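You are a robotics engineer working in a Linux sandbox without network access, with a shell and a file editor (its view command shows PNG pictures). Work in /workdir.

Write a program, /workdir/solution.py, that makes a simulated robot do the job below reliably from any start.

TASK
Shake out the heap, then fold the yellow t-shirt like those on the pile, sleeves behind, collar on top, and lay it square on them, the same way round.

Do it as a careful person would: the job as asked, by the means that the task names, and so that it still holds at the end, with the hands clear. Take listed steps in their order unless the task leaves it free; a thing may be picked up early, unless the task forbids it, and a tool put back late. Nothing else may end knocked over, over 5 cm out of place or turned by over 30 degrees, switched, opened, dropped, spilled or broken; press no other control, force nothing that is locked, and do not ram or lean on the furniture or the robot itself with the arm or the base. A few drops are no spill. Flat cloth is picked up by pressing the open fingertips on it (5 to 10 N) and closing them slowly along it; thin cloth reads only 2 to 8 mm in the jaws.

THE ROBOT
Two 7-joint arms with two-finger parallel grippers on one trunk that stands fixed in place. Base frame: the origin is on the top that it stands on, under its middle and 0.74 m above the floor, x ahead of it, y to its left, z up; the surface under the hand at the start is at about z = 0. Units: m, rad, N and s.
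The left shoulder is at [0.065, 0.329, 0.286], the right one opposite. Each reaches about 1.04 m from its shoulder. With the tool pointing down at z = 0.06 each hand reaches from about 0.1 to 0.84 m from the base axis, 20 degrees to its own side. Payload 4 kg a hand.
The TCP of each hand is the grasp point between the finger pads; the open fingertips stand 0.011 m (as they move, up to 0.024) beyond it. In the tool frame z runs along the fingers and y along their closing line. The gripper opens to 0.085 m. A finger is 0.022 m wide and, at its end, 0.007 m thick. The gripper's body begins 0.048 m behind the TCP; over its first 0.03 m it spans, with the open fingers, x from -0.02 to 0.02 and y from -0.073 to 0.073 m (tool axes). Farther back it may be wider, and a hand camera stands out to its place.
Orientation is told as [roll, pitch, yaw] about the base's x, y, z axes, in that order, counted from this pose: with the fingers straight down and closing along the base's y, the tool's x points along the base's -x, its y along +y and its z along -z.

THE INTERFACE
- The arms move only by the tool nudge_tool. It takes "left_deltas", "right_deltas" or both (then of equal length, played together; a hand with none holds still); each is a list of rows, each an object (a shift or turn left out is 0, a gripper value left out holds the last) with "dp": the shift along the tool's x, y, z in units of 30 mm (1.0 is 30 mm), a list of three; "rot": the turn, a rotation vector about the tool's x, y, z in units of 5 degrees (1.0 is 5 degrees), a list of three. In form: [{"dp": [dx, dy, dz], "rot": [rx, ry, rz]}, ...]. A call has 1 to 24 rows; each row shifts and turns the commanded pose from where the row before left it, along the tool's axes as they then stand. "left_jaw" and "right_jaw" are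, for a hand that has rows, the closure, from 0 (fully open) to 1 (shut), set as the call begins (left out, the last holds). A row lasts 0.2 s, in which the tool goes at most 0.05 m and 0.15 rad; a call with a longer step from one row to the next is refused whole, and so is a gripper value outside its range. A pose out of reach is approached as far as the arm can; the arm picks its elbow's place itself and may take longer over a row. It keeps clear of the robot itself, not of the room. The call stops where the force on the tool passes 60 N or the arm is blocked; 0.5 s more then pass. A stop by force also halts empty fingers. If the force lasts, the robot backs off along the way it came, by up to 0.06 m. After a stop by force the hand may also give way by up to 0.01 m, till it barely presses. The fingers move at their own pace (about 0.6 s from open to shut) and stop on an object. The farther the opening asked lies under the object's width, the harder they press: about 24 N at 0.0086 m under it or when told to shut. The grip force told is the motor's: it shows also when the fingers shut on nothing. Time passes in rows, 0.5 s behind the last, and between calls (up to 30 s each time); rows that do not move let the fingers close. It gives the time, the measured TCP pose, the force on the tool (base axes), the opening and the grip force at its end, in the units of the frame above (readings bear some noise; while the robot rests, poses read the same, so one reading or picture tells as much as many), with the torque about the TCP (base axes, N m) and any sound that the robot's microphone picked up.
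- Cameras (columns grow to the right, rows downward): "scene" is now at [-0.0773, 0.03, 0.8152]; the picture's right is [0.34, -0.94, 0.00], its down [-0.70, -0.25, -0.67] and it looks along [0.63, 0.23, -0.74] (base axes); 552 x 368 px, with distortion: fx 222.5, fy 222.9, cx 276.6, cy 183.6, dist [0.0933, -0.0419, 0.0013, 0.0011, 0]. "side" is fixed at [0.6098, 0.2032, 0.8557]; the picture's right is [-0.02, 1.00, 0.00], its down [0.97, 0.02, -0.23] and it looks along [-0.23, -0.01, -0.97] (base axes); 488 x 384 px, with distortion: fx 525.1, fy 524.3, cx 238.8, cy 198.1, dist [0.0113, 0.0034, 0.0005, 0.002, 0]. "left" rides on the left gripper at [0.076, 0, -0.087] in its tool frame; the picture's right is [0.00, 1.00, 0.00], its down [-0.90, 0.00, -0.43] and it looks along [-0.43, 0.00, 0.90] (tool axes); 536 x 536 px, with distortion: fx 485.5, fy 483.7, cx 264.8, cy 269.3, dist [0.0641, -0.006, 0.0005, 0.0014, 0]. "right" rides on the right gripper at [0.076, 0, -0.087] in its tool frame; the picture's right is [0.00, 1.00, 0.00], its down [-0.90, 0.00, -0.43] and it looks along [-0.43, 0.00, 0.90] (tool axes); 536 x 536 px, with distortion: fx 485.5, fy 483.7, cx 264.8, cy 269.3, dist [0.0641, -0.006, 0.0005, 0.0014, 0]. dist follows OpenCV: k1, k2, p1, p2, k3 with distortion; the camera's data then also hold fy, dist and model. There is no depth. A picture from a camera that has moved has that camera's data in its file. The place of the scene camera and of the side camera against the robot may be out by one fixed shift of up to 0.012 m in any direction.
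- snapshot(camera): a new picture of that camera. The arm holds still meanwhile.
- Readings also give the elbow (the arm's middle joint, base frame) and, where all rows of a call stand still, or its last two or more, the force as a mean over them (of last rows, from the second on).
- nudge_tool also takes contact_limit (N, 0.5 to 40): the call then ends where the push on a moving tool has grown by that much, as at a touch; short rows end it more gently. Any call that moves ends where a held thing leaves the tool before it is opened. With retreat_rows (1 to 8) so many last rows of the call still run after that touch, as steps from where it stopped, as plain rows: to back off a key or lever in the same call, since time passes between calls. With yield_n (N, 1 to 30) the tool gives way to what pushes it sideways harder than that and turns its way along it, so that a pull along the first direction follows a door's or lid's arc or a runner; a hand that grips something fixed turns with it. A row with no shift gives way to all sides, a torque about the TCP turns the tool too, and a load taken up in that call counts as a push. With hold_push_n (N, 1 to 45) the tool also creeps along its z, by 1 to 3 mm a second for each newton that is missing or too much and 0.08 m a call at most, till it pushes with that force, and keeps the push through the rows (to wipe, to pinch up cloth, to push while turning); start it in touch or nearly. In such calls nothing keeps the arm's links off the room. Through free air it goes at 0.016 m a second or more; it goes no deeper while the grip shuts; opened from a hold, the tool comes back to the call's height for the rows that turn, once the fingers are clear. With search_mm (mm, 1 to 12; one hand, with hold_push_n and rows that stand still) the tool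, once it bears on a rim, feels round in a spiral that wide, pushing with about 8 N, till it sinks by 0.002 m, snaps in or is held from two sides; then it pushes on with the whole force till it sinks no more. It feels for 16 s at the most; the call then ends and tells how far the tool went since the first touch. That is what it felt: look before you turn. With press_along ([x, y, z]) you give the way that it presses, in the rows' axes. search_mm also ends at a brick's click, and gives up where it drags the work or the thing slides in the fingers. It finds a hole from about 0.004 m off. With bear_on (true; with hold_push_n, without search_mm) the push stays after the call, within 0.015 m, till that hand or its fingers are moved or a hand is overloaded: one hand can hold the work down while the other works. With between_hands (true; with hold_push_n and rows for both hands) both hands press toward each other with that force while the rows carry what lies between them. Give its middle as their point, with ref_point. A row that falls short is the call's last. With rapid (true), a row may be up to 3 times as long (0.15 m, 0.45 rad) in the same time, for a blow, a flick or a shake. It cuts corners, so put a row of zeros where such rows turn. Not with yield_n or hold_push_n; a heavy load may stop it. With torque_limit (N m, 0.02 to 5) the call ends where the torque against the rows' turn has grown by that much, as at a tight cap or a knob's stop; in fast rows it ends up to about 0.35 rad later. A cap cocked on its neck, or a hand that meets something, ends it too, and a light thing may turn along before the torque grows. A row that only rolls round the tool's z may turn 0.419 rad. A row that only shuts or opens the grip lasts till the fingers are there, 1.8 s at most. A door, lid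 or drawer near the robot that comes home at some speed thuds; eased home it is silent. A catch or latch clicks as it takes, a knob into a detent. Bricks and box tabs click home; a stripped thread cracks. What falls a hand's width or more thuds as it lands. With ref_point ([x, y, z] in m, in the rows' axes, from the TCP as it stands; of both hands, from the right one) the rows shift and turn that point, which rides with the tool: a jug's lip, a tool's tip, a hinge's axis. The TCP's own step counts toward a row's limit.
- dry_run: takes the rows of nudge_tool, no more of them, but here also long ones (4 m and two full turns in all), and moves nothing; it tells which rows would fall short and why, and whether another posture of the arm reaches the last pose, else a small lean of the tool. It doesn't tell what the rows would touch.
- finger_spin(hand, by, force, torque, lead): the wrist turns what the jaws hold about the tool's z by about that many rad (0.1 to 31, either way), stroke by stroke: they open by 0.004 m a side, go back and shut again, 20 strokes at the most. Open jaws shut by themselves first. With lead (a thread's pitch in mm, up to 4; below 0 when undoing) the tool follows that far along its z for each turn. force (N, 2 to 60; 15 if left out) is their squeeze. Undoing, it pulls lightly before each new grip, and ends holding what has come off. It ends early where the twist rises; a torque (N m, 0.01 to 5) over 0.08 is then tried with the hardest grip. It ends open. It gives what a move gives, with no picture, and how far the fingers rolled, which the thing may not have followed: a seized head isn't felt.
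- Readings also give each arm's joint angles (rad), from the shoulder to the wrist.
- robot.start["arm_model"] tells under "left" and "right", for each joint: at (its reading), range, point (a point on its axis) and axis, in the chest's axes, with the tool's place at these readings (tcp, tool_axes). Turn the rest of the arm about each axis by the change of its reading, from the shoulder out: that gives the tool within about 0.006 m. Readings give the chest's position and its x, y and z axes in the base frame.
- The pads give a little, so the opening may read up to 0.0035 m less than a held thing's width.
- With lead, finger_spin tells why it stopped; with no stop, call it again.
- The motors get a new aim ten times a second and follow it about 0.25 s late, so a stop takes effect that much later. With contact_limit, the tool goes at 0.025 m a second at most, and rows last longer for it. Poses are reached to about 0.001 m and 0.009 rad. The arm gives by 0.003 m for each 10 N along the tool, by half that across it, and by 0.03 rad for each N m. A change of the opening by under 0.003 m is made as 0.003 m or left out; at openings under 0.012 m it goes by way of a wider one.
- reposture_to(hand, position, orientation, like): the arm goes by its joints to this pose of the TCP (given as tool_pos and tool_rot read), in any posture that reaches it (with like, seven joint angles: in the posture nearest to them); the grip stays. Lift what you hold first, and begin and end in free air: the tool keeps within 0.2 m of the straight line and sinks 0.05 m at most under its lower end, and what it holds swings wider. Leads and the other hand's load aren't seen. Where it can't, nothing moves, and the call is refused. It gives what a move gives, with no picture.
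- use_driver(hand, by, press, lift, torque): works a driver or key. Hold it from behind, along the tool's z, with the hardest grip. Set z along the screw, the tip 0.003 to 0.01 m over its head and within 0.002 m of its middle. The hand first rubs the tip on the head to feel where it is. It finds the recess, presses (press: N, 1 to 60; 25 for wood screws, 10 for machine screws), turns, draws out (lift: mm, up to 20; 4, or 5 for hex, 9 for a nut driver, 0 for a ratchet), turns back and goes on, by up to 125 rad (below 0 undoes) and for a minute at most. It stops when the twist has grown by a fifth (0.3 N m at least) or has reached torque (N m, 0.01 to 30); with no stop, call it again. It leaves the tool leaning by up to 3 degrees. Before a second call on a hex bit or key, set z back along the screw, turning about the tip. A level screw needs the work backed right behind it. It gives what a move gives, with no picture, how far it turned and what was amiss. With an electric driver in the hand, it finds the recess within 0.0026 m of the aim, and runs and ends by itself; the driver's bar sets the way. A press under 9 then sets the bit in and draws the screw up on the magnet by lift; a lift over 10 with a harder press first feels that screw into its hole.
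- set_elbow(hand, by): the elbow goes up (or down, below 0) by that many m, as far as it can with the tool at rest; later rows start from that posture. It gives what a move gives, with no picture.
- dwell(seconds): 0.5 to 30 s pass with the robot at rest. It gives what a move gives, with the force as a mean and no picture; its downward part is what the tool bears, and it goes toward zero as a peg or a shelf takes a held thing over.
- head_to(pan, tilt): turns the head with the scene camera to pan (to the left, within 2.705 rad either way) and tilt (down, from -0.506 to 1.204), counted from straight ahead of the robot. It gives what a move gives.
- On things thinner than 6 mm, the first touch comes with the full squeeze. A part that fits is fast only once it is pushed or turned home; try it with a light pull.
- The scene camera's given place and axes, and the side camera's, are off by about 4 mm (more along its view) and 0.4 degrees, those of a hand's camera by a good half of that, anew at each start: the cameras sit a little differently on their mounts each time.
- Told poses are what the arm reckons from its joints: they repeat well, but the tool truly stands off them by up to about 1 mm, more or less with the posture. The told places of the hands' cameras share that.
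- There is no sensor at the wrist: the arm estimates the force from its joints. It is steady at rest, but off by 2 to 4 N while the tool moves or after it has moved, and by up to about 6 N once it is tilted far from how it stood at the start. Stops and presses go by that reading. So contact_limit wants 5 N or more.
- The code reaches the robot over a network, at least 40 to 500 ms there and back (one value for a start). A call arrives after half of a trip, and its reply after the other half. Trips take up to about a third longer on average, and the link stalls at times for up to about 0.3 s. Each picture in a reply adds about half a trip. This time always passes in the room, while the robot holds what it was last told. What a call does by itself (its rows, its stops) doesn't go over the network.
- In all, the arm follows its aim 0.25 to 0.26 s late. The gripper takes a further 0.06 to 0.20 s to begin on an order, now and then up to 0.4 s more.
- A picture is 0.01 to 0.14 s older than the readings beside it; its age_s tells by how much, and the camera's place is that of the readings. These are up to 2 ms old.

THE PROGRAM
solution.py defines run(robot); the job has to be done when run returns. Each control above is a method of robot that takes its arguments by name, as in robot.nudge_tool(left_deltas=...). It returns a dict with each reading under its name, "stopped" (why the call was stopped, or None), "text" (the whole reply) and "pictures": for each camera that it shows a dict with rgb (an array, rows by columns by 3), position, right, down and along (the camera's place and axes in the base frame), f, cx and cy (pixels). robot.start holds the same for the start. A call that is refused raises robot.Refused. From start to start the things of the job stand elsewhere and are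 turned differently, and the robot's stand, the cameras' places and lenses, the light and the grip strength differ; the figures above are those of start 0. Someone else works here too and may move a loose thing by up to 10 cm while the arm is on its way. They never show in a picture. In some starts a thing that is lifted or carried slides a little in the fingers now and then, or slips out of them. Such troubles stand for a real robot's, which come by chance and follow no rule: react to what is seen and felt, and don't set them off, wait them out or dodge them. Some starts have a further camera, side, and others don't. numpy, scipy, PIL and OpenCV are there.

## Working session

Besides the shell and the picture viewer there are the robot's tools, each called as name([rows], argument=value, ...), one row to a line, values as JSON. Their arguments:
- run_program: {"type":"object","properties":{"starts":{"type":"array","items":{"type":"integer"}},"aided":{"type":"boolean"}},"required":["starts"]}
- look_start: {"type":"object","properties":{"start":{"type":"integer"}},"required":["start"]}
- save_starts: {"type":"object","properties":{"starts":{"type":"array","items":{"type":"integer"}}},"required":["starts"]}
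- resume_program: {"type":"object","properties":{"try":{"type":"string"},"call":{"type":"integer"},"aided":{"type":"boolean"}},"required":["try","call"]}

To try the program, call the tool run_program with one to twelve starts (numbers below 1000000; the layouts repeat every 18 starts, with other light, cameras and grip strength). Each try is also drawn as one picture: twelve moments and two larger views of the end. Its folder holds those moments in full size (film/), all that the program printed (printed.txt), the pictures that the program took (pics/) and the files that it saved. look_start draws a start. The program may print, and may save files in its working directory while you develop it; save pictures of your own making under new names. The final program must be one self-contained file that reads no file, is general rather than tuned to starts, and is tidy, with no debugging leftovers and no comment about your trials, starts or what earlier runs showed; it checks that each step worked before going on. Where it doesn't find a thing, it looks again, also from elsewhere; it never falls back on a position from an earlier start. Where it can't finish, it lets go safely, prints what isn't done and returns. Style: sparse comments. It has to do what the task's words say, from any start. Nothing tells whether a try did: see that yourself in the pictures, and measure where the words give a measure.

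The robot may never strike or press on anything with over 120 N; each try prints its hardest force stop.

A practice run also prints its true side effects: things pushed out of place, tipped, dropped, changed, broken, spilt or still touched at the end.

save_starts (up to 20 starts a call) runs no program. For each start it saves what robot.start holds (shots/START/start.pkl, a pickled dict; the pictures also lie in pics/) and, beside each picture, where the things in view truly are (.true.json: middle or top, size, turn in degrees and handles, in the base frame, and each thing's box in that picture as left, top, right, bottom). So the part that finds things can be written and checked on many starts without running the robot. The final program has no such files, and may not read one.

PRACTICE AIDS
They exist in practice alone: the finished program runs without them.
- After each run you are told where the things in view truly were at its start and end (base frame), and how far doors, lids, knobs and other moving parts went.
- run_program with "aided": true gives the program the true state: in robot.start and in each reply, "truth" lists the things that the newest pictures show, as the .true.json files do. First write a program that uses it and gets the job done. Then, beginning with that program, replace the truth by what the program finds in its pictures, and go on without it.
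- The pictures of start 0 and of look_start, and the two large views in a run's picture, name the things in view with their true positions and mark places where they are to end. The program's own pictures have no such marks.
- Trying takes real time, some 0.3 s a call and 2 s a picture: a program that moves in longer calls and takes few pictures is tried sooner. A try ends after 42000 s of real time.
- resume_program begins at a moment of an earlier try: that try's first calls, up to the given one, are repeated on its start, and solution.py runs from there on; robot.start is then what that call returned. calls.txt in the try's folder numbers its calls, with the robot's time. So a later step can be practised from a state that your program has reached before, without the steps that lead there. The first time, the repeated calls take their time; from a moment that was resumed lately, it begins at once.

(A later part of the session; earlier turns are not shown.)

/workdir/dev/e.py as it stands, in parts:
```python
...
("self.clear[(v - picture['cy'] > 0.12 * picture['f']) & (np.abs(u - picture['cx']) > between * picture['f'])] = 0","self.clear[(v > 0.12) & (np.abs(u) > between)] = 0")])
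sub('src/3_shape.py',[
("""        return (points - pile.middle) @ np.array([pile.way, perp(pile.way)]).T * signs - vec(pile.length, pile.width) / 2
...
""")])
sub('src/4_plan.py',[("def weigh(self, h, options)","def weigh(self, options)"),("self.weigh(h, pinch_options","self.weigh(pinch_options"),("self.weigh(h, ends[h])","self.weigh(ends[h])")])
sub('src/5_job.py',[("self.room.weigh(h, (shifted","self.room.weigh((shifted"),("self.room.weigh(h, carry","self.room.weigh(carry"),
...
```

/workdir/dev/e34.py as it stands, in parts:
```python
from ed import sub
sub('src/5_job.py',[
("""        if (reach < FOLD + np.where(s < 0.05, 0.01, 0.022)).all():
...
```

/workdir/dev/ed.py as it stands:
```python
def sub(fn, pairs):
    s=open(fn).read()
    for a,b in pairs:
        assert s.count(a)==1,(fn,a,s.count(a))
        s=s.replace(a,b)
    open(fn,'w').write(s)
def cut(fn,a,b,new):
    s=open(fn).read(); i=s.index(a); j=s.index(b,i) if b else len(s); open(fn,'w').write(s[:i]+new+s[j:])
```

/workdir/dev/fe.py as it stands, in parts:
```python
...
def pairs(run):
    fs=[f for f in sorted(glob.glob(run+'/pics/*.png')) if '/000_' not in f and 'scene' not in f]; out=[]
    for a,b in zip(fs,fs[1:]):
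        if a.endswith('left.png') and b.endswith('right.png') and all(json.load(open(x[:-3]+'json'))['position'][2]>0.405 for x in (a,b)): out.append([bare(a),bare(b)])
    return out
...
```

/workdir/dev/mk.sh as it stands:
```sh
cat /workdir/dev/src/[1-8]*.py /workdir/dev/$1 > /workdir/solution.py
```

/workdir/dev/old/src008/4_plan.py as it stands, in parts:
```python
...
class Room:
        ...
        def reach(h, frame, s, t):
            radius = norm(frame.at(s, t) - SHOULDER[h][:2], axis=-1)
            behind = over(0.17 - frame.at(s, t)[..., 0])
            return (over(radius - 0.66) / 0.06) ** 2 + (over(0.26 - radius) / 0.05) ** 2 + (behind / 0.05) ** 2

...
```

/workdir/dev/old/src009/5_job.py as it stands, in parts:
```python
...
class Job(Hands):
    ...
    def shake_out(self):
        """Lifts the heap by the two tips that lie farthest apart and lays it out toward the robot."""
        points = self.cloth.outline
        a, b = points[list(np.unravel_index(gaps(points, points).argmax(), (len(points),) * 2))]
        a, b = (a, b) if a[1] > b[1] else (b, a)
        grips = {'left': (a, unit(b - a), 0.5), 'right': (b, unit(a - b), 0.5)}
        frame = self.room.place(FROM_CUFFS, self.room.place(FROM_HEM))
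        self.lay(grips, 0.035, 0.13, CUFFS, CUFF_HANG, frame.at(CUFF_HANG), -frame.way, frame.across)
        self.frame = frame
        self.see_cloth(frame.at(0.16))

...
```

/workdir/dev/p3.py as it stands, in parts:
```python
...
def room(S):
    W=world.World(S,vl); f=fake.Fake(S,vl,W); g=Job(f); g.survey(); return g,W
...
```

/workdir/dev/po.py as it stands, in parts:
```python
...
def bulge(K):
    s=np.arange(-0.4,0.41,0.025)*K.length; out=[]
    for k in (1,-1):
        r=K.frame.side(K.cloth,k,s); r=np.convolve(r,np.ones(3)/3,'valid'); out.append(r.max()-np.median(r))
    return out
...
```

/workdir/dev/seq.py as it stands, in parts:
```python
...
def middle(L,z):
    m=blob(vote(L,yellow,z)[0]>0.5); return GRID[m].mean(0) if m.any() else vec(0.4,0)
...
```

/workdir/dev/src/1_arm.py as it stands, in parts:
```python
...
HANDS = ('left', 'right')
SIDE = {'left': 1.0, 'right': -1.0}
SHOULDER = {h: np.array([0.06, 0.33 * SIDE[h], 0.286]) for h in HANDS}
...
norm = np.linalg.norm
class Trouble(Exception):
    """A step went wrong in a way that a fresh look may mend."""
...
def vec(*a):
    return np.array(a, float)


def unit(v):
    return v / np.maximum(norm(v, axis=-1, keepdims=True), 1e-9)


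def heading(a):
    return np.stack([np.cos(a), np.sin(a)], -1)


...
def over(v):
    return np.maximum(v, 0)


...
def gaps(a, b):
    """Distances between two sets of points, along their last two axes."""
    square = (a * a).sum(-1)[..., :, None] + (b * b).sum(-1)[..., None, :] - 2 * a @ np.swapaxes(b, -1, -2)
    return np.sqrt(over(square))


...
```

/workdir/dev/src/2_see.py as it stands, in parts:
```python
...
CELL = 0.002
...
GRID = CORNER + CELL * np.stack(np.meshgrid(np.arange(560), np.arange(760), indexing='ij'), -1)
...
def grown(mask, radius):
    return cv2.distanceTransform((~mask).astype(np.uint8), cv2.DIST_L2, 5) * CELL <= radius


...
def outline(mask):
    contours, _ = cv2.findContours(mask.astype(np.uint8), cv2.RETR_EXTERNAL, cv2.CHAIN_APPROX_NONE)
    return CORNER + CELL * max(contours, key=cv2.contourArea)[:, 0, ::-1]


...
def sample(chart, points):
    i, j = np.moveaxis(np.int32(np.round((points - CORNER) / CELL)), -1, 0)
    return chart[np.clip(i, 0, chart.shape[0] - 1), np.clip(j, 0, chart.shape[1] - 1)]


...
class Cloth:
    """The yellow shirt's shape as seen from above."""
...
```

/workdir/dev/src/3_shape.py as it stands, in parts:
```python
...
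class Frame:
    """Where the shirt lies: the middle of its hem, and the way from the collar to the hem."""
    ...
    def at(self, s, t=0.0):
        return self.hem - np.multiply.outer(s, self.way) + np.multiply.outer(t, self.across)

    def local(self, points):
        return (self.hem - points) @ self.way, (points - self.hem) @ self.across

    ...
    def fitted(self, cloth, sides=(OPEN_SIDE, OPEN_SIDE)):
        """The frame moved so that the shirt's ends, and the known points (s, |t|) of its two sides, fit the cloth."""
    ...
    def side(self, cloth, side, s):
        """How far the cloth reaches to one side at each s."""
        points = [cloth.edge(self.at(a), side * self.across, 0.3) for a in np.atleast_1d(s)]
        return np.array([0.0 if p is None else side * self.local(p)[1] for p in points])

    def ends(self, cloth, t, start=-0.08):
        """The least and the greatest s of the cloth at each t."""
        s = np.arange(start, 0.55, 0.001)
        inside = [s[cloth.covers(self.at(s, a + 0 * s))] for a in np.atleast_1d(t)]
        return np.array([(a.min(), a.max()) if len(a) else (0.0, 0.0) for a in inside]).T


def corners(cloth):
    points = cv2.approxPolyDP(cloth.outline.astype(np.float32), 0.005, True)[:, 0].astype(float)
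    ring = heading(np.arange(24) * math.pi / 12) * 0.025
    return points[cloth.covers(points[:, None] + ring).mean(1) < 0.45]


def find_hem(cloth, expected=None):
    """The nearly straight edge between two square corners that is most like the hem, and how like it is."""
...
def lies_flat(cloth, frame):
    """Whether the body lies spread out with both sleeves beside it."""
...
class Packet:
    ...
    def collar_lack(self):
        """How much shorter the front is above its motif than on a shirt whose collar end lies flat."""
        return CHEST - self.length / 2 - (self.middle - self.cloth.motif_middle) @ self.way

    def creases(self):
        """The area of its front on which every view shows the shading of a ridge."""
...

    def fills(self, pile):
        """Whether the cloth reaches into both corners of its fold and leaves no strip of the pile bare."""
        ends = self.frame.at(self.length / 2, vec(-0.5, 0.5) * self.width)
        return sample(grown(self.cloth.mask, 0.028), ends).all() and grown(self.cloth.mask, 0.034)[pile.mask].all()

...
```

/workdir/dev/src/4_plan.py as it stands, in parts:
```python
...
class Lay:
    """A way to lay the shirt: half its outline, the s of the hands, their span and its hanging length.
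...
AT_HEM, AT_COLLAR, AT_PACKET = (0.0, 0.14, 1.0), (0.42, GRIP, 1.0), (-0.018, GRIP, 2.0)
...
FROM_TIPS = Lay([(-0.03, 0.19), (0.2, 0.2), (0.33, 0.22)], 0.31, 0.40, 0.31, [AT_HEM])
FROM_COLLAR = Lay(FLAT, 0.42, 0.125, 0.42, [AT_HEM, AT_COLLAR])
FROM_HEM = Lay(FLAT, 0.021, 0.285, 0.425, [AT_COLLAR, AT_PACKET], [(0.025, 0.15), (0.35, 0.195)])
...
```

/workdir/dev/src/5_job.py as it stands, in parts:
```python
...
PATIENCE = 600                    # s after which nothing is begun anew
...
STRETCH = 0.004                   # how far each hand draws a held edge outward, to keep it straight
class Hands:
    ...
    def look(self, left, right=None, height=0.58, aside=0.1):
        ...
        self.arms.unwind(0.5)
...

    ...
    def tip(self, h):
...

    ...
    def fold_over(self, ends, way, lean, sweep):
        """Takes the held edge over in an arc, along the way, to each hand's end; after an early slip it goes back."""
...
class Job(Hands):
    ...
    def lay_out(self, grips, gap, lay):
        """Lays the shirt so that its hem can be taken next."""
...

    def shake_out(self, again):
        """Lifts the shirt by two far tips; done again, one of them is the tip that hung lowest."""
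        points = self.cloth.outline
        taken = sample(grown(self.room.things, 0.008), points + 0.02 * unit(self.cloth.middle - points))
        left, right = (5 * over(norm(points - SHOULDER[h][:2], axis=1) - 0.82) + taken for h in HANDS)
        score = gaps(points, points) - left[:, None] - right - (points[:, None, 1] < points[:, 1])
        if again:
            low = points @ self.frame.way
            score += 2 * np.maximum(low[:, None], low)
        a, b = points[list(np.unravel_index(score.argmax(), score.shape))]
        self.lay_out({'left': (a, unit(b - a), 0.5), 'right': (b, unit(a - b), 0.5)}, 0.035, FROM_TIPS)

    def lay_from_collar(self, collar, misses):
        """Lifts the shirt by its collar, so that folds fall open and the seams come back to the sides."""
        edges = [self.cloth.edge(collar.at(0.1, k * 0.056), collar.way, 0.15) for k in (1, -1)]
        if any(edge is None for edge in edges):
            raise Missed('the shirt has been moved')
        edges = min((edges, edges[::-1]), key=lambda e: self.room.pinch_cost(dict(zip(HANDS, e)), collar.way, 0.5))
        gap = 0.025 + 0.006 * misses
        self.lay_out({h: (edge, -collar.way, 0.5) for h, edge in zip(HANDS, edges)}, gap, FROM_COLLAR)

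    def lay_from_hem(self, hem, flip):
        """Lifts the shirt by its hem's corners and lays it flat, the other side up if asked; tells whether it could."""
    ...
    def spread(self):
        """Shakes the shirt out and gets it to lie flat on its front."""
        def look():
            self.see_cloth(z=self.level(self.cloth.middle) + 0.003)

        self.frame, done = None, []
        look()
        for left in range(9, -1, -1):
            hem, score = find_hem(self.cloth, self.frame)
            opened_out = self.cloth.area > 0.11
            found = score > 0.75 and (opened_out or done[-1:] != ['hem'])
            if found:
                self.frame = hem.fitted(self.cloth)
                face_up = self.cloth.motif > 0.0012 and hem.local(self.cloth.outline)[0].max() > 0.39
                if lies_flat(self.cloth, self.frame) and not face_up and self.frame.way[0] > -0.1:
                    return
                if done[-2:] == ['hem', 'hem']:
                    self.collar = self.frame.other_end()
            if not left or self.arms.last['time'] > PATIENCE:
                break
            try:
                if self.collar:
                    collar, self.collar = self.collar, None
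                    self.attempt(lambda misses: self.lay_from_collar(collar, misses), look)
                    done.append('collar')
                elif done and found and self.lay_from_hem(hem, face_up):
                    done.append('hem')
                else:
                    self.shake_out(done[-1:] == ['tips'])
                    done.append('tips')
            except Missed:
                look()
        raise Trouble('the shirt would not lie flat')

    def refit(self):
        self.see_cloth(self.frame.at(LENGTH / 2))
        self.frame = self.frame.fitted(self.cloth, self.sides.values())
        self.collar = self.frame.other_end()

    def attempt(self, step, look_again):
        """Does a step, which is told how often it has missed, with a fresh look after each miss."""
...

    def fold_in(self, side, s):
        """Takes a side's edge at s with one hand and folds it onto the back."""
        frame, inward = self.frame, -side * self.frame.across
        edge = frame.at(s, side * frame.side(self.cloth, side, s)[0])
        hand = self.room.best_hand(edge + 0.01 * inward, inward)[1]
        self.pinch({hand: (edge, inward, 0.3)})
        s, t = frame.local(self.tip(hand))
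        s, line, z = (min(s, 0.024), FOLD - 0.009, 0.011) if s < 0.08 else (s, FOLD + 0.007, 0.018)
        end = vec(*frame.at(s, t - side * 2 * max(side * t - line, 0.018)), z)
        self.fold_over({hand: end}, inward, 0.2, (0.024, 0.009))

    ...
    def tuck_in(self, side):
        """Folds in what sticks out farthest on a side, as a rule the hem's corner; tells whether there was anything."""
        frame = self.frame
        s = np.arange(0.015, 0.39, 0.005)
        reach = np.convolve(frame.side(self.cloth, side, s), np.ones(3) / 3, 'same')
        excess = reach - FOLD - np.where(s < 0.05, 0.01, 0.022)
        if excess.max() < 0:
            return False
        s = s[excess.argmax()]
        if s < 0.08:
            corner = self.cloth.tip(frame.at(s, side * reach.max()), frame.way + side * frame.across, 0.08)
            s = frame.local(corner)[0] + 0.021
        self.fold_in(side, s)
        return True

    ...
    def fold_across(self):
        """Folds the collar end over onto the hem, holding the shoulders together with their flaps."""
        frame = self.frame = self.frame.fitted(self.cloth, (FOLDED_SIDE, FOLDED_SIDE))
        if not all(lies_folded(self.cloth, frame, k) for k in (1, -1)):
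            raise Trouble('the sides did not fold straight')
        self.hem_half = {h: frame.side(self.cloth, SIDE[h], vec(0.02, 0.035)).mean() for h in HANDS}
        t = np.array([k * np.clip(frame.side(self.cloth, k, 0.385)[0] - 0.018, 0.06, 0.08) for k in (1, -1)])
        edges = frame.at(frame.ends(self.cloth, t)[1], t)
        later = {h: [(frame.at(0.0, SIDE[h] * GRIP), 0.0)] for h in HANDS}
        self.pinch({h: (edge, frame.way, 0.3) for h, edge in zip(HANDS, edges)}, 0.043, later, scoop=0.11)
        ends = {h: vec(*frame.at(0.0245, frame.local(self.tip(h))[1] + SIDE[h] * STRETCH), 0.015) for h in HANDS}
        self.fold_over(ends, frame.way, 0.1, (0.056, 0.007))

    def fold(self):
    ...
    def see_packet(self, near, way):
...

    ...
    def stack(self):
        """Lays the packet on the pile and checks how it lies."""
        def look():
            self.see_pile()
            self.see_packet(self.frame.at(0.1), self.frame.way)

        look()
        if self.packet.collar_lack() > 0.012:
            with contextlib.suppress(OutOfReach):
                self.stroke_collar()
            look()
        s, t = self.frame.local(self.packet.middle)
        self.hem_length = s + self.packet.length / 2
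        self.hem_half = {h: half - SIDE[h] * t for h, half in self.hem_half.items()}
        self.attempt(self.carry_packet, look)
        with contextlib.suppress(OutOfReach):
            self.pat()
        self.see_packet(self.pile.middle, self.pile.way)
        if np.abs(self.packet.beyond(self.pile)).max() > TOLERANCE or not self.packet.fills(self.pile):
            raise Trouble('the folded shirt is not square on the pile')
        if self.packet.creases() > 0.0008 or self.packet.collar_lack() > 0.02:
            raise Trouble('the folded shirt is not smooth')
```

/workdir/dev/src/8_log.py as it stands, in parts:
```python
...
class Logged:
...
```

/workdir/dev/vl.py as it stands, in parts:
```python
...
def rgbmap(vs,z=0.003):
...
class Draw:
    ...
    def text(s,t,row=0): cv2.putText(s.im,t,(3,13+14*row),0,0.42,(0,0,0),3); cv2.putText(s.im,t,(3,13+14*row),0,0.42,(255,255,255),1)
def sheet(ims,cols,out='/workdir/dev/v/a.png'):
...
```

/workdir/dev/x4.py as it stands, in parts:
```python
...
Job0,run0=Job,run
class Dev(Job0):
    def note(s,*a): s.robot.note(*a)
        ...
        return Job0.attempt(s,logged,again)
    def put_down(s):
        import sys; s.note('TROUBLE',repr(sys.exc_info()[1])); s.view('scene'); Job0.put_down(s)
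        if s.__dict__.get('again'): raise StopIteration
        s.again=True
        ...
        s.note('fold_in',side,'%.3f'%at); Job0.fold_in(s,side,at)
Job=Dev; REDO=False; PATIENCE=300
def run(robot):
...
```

```bash
cd /workdir/dev; cat > e35.py <<'EOF'
from ed import sub,cut
sub('src/3_shape.py',[
('''    def fills(self, pile):''','''    def bulge(self):
        """How far anything sticks out beyond the run of its sides."""
        sides = [smoothed(self.frame.side(self.cloth, k, np.linspace(-0.4, 0.4, 33) * self.length)) for k in (1, -1)]
        return max(reach.max() - np.median(reach) for reach in sides)

    def fills(self, pile):'''),
('''def corners(cloth):''','''def smoothed(values):
    return np.convolve(values, np.ones(3) / 3, 'same')


def corners(cloth):'''),
])
cut('src/5_job.py','    def shake_out(self, again):','    def lay_from_collar','''    def shake_out(self, by):
        """Lifts the shirt by two far 'tips', by the tip that hung 'lowest' and one far from it, or by its 'sleeves'."""
        points = self.cloth.outline
        score = gaps(points, points)
        if by == 'lowest':
            low = points @ self.frame.way
            score += 2 * np.maximum(low[:, None], low)
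        elif by == 'sleeves':
            s, t = self.frame.local(points)
            high = 0.3 * s - (s < 0.24)
            score = np.abs(t[:, None] - t) + high[:, None] + high
        taken = sample(grown(self.room.things, 0.008), points + 0.02 * unit(self.cloth.middle - points))
        left, right = (5 * over(norm(points - SHOULDER[h][:2], axis=1) - 0.82) + taken for h in HANDS)
        score -= left[:, None] + right + (points[:, None, 1] < points[:, 1])
        a, b = points[list(np.unravel_index(score.argmax(), score.shape))]
        self.lay_out({'left': (a, unit(b - a), 0.5), 'right': (b, unit(a - b), 0.5)}, 0.035, FROM_TIPS)

''')
cut('src/5_job.py','        self.frame, done = None, []','    def refit','''        self.frame, done = None, []
        look()
        for left in range(12, -1, -1):
            hem, score = find_hem(self.cloth, self.frame)
            unfolded = done[-1:] == ['collar'] and np.ptp(self.cloth.outline @ self.frame.way) > 0.38
            found = score > 0.75 and not unfolded and (self.cloth.area > 0.11 or done[-1:] != ['hem'])
            if found:
                self.frame = hem.fitted(self.cloth)
                face_up = self.cloth.motif > 0.0012 and hem.local(self.cloth.outline)[0].max() > 0.39
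                if lies_flat(self.cloth, self.frame) and not face_up and self.frame.way[0] > -0.1:
                    return
            if not left or self.arms.last['time'] > PATIENCE:
                break
            try:
                if self.collar:
                    collar, self.collar = self.collar, None
                    self.attempt(lambda misses: self.lay_from_collar(collar, misses), look)
                    done.append('collar')
                elif unfolded or (found and done[-2:] == ['hem', 'hem']):
                    self.shake_out('sleeves')
                    done.append('tips')
                elif done and found and self.lay_from_hem(hem, face_up):
                    done.append('hem')
                else:
                    self.shake_out('lowest' if done[-1:] == ['tips'] else 'tips')
                    done.append('tips')
            except Missed:
                look()
        raise Trouble('the shirt would not lie flat')

''')
sub('src/5_job.py',[
("so that folds fall open and the seams come back to the sides.","so that its folds fall open."),
("reach = np.convolve(frame.side(self.cloth, side, s), np.ones(3) / 3, 'same')","reach = smoothed(frame.side(self.cloth, side, s))"),
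("np.where(s < 0.05, 0.01, 0.022)","np.where(s < 0.05, 0.007, 0.022)"),
("FOLD - 0.009, 0.011","FOLD - 0.014, 0.011"),
("""        ends = {h: vec(*frame.at(0.0245, frame.local(self.tip(h))[1] + SIDE[h] * STRETCH), 0.015) for h in HANDS}
        self.fold_over(ends, frame.way, 0.1, (0.056, 0.007))
""","""        ends = {h: frame.at(0.0245, frame.local(self.tip(h))[1] + SIDE[h] * STRETCH - 0.003) for h in HANDS}
        self.fold_over({h: vec(*end, 0.015) for h, end in ends.items()}, frame.way, 0.1, (0.056, 0.007))
"""),
("""        if self.packet.creases() > 0.0008 or self.packet.collar_lack() > 0.02:
            raise Trouble('the folded shirt is not smooth')
""","""        if self.packet.creases() > 0.0008 or self.packet.collar_lack() > 0.02 or self.packet.bulge() > 0.015:
            raise Trouble('the folded shirt is not smooth all round')
"""),
])
EOF
python3 e35.py; awk 'length>120' src/[1-7]*.py; cat src/8_log.py; head -12 vl.py; cat > sv.py <<'EOF'
# sleeve picks on recorded states
from cf import *
ims=[]
for run,n in (('032_start423',148),('032_start423',203),('032_start423',218),('032_start423',269),('032_start423',285),('033_start436',146),('033_start436',196),('033_start436',211)):
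    L=[L for L in pairs('../runs/'+run) if L[0].n==n][0]; C=Cloth(L,ALL); hem,sc=find_hem(C)
    if sc>0.75: f=hem.fitted(C)
    else:
        w=heading(-0.45); s=C.outline@w; f=Frame(C.middle+w*(s.min()+0.436-C.middle@w),w)
    P=C.outline; s,t=f.local(P); high=0.3*s-(s<0.24); score=np.abs(t[:,None]-t)+high[:,None]+high-(P[:,None,1]<P[:,1])
    a,b=P[list(np.unravel_index(score.argmax(),score.shape))]
    M=rgbmap(L,0.008)
    for p in (a,b): M[norm(GRID-p,axis=-1)<0.008]=(255,0,0)
    d=Draw(M,C.middle,0.3,300.5*CELL/0.6); d.text(f'{run[-3:]} #{n} {sc:.2f} span {norm(a-b):.2f} len {np.ptp(P@f.way):.2f}'); ims.append(d.im[:300,:300])
sheet(ims,4)
EOF
python3 sv.py
```

```text
# ---- dev only
import os, time
class Logged:
    def __init__(s, robot):
        s.r = robot; s.start = robot.start; s.Refused = robot.Refused; s.f = open('log.txt', 'w'); s.t0 = time.time(); s.n = 0; s.t = 0
    def note(s, *a):
        print('#', *a, file=s.f, flush=True)
    def __getattr__(s, name):
        def call(**kw):
            import traceback
            who = '/'.join(f.name for f in traceback.extract_stack()[:-1] if f.name not in ('run', 'call', 'move', '<module>', '<listcomp>', '<dictcomp>') and 'solution' in f.filename)
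            s.n += 1
            try: l = getattr(s.r, name)(**kw)
            except s.Refused as e:
                print(s.n, name, 'REFUSED', e, file=s.f, flush=True); raise
            s.t = l.get('time', s.t)
            if name == 'snapshot':
                for t in l.get('truth') or []:
                    if 'yellow' in t['name']:
                        s.truth = t
                        if getattr(s, 'told', None) != t.get('own_corners'): print('   truth', t.get('centre'), t.get('own_corners'), t.get('neck'), t.get('lies_open'), t.get('top_z'), 'C', t.get('corners'), file=s.f, flush=True)
                        s.told = t.get('own_corners')
                print(f"{s.n} snap {kw['camera']}", file=s.f, flush=True)
                return l
            known = ('time', 'left_', 'right_', 'chest', 'head pan', 'left joints allow', 'right joints allow', 'stops so far')
            extra = [x for x in l['text'].split('\n') if not x.startswith(known)]
            print(f"{s.n} [{s.t:.1f}|{time.time()-s.t0:.0f}] {name[:5]} {who} {len(kw.get('left_deltas') or kw.get('right_deltas') or [])}", *extra, file=s.f)
            for h in HANDS:
                if h + '_tool_pos' not in l: continue
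                R = Rotation.from_euler('xyz', l[h + '_tool_rot']).as_matrix() @ DOWN
                q = to_pose(h, vec(*l[h + '_tool_pos']), R, l[h + '_joint angles'][6])
                print(f"      {h[0]} {l[h+'_tool_pos']} {np.degrees(q[3:]).round().astype(int).tolist()} F{l[h+'_force']} w{l[h+'_grip_width']} q{np.round(l[h+'_joint angles'],2).tolist()}", file=s.f, flush=True)
            return l
        return call
START = int(os.getcwd().split('start')[-1].split('_')[0]) if 'start' in os.getcwd() else 0
# load the views of a run with the readings from its log
import sys,glob,re,json,os
sys.path.insert(0,'/workdir/dev')
exec(''.join(open(f).read() for f in sorted(glob.glob('/workdir/dev/src/[1-7]*.py'))))
from ld import load
import lay
def views(run):
    pics=sorted(f for f in glob.glob(run+'/pics/*.png') if not os.path.basename(f).startswith('000_')); out=[]; rd={}; k=0; tag=''
    for line in open(run+'/log.txt'):
        m=re.match(r'\s+([lr]) (\[.*?\]) (\[.*?\])',line)
        if m:
            h={'l':'left','r':'right'}[m[1]]; q=np.r_[json.loads(m[2]),np.radians(json.loads(m[3]))]; R=axes(q)
```

View /workdir/dev/v/a.png

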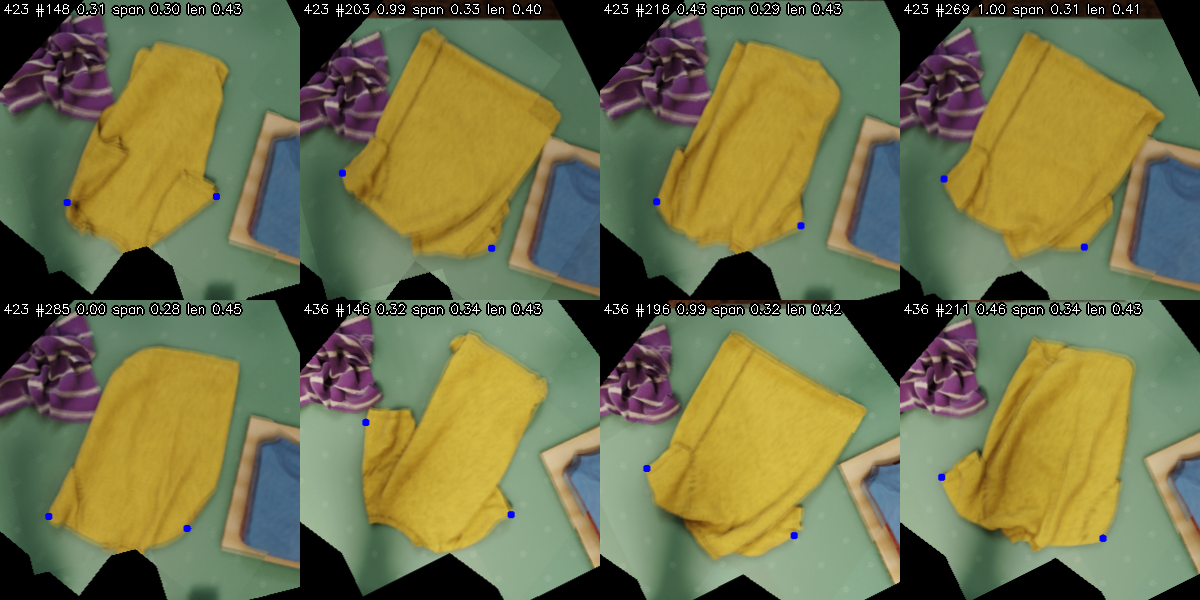

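```bash
cd /workdir/dev; cat > e36.py <<'EOF'
from ed import sub
sub('src/4_plan.py',[("FROM_COLLAR = ","FROM_SLEEVES = Lay([(-0.01, 0.17), (0.22, 0.18), (0.39, 0.21)], 0.38, 0.40, 0.38, [AT_HEM])\nFROM_COLLAR = ")])
sub('src/5_job.py',[("""        self.lay_out({'left': (a, unit(b - a), 0.5), 'right': (b, unit(a - b), 0.5)}, 0.035, FROM_TIPS)
""","""        grips = {'left': (a, unit(b - a), 0.5), 'right': (b, unit(a - b), 0.5)}
        self.lay_out(grips, 0.035, FROM_SLEEVES if by == 'sleeves' else FROM_TIPS)
""")])
s=open('x4.py').read()
i=s.index('    def put_down(s):'); j=s.index('    def fold_in(s')
s=s[:i]+'''    def shake_out(s,by):
        s.note('shake_out',by); Job0.shake_out(s,by)
    def put_down(s):
        import sys; s.note('TROUBLE',repr(sys.exc_info()[1])); Job0.put_down(s)
        if s.__dict__.get('again'): raise StopIteration
        s.again=True
    def fold(s):
        if s.__dict__.get('again'):
            s.note('FLAT AGAIN')
            if s.arms.last['time']>300: raise StopIteration
        Job0.fold(s)
    def stack(s):
        if not s.__dict__.get('again') and START not in (430,434,433,437,441,429):
            s.see_packet(s.frame.at(0.1),s.frame.way); raise Trouble('forced on table')
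        Job0.stack(s); s.note('DONE')
        if not s.__dict__.get('again'): raise Trouble('forced on pile')
'''+s[j:]
s=s[:s.index('Job=Dev;')]+'''Job=Dev; PATIENCE=410
def run(robot):
    try: run0(Logged(robot))
    except StopIteration: pass
    raise RuntimeError('practice build: stops here on purpose')
'''
open('x5.py','w').write(s)
EOF
python3 e36.py; sh mk.sh x5.py; grep -n "START\b" ../solution.py | head; ls ../runs/02[0-9]*/log.txt | tail -1; grep -c . t1.py; (python3 t1.py 9 2 > /tmp/a.txt 2>&1 & python3 t1.py 4 16 > /tmp/b.txt 2>&1; wait); cat /tmp/a.txt /tmp/b.txt | cut -c1-160 | tail -30
```

```text
1506:START = int(os.getcwd().split('start')[-1].split('_')[0]) if 'start' in os.getcwd() else 0
1555:        if not s.__dict__.get('again') and START not in (430,434,433,437,441,429):
../runs/028_start394/log.txt
7
Traceback (most recent call last):
  File "/workdir/dev/t1.py", line 7, in <module>
    m.run(f); print(S,'layout',S%18,'sim %.0f s, cpu %.0f s'%(f.t,time.time()-t0),'unwinds',os.popen('grep -c look/unwind log.txt; grep -c pinch/unwind log.txt;
    ~~~~~^^^
  File "/workdir/solution.py", line 1565, in run
    raise RuntimeError('practice build: stops here on purpose')
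RuntimeError: practice build: stops here on purpose
Traceback (most recent call last):
  File "/workdir/dev/t1.py", line 7, in <module>
    m.run(f); print(S,'layout',S%18,'sim %.0f s, cpu %.0f s'%(f.t,time.time()-t0),'unwinds',os.popen('grep -c look/unwind log.txt; grep -c pinch/unwind log.txt;
    ~~~~~^^^
  File "/workdir/solution.py", line 1565, in run
    raise RuntimeError('practice build: stops here on purpose')
RuntimeError: practice build: stops here on purpose
```

```bash
cd /workdir/dev; grep '^#' log.txt | cut -c1-130 | tail -22; grep -l "START" x*.py var*.sh 2>/dev/null; grep -h "START" ../runs/02[5-8]_start*/solution.py | sort | uniq -c | head -5
```

```text
x2.py
x3.py
x5.py
      4 START = int(os.getcwd().split('start')[-1].split('_')[0]) if 'start' in os.getcwd() else 0grep: log.txt: No such file or directory
```

```bash
cd /workdir/dev; sed -i "s/and START not in (430,434,433,437,441,429):/and round(s.robot.start['left_tool_pos'][0]*1e4)%5>1:/" x5.py; sed -i 's/^    raise RuntimeError(\(.*\))$/    if not os.environ.get("FAKE"): raise RuntimeError(\1)/' x5.py; sh mk.sh x5.py; cat t1.py | cut -c1-200; FAKE=1 python3 t1.py 9 | cut -c1-150 | tail; grep -h '^#' /tmp/*/log.txt 2>/dev/null | cut -c1-120 | tail -14
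```

```text
import sys,os,time; sys.path.insert(0,'/workdir'); sys.path.insert(0,'/workdir/dev')
import importlib, fake, world
for S in map(int,sys.argv[1:]):
    d=f'/tmp/f_start{S}'; os.makedirs(d,exist_ok=True); os.chdir(d); t0=time.time()
    import solution as m; importlib.reload(m)
    W=world.World(S,m); world.hook(m,W); f=fake.Fake(S,m,W)
    m.run(f); print(S,'layout',S%18,'sim %.0f s, cpu %.0f s'%(f.t,time.time()-t0),'unwinds',os.popen('grep -c look/unwind log.txt; grep -c pinch/unwind log.txt; grep -c raise_elbows log.txt; grep -c -
9 layout 9 sim 362 s, cpu 26 s unwinds ['15', '0', '5', '1'] 
# attempt missed a layer slipped out of a hand
# attempt missed a layer slipped out of a hand
# TROUBLE Trouble('the folded shirt is not smooth all round')
# fold_in -1 0.022
# frame [0.57  0.022] -19.7 sides [91 91 92 92 91 91 92 93 93 94] [95 95 94 93 94 94 94 93 93 94] ends [2 0 0] [423 419 
# pile [ 0.2832 -0.1822] -17.0 top 0.052 size 0.219 0.182
# packet [0.4814 0.0527] -20.0 size 0.214 0.184 fill 0.97 motif 38 crease 0.0 beyond 
# pile [ 0.2834 -0.182 ] -16.7 top 0.052 size 0.218 0.182
# packet [0.4814 0.0527] -20.0 size 0.214 0.184 fill 0.97 motif 38 crease 0.0 beyond 
# attempt missed a layer slipped out of a hand
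# pile [ 0.2836 -0.182 ] -17.0 top 0.052 size 0.218 0.182
# packet [0.4814 0.0527] -20.0 size 0.214 0.184 fill 0.97 motif 38 crease 0.0 beyond 
# attempt missed a layer slipped out of a hand
# pile [ 0.2835 -0.1822] -17.0 top 0.052 size 0.219 0.182
# packet [0.4814 0.0527] -20.0 size 0.214 0.184 fill 0.97 motif 38 crease 0.0 beyond 
# packet [ 0.2873 -0.1828] -16.7 size 0.214 0.184 fill 0.96 motif 38 crease 0.0 beyond [[1, 2], [2, 0], [-7, 1], [-6, 1]
# TROUBLE Trouble('the folded shirt is not smooth all round')
```

```bash
cd /workdir/dev; grep -h '^#' /tmp/f_start9/log.txt | grep -v "frame\|fold_in\|# pile\|# packet" | cut -c1-120
```

```text
# cloth area 0.029 motif 0 whole True hem 0.00
# shake_out tips
# lay span 0.40 to [ 0.58 -0.43] 30.0
# cloth area 0.106 motif 0 whole True hem 1.14 [ 0.584 -0.392] 43.6 False
# lay span 0.28 to [ 0.62 -0.4 ] 20.0
# cloth area 0.143 motif 0 whole True hem 1.15 [ 0.62 -0.4 ] 20.1 True
# TROUBLE Trouble('forced on table')
# cloth area 0.040 motif 37 whole True hem 0.00 [ 0.456 -0.557] -119.4 False
# lay span 0.12 to [ 0.59 -0.02] -30.0
# cloth area 0.124 motif 0 whole True hem 1.12 [ 0.592 -0.022] -30.3 False
# shake_out sleeves
# lay span 0.40 to [0.57 0.02] -20.0
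# cloth area 0.143 motif 0 whole True hem 1.14 [0.57  0.021] -19.7 True
# FLAT AGAIN
# attempt missed a layer slipped out of a hand
# attempt missed a layer slipped out of a hand
# TROUBLE Trouble('the folded shirt is not smooth all round')
```

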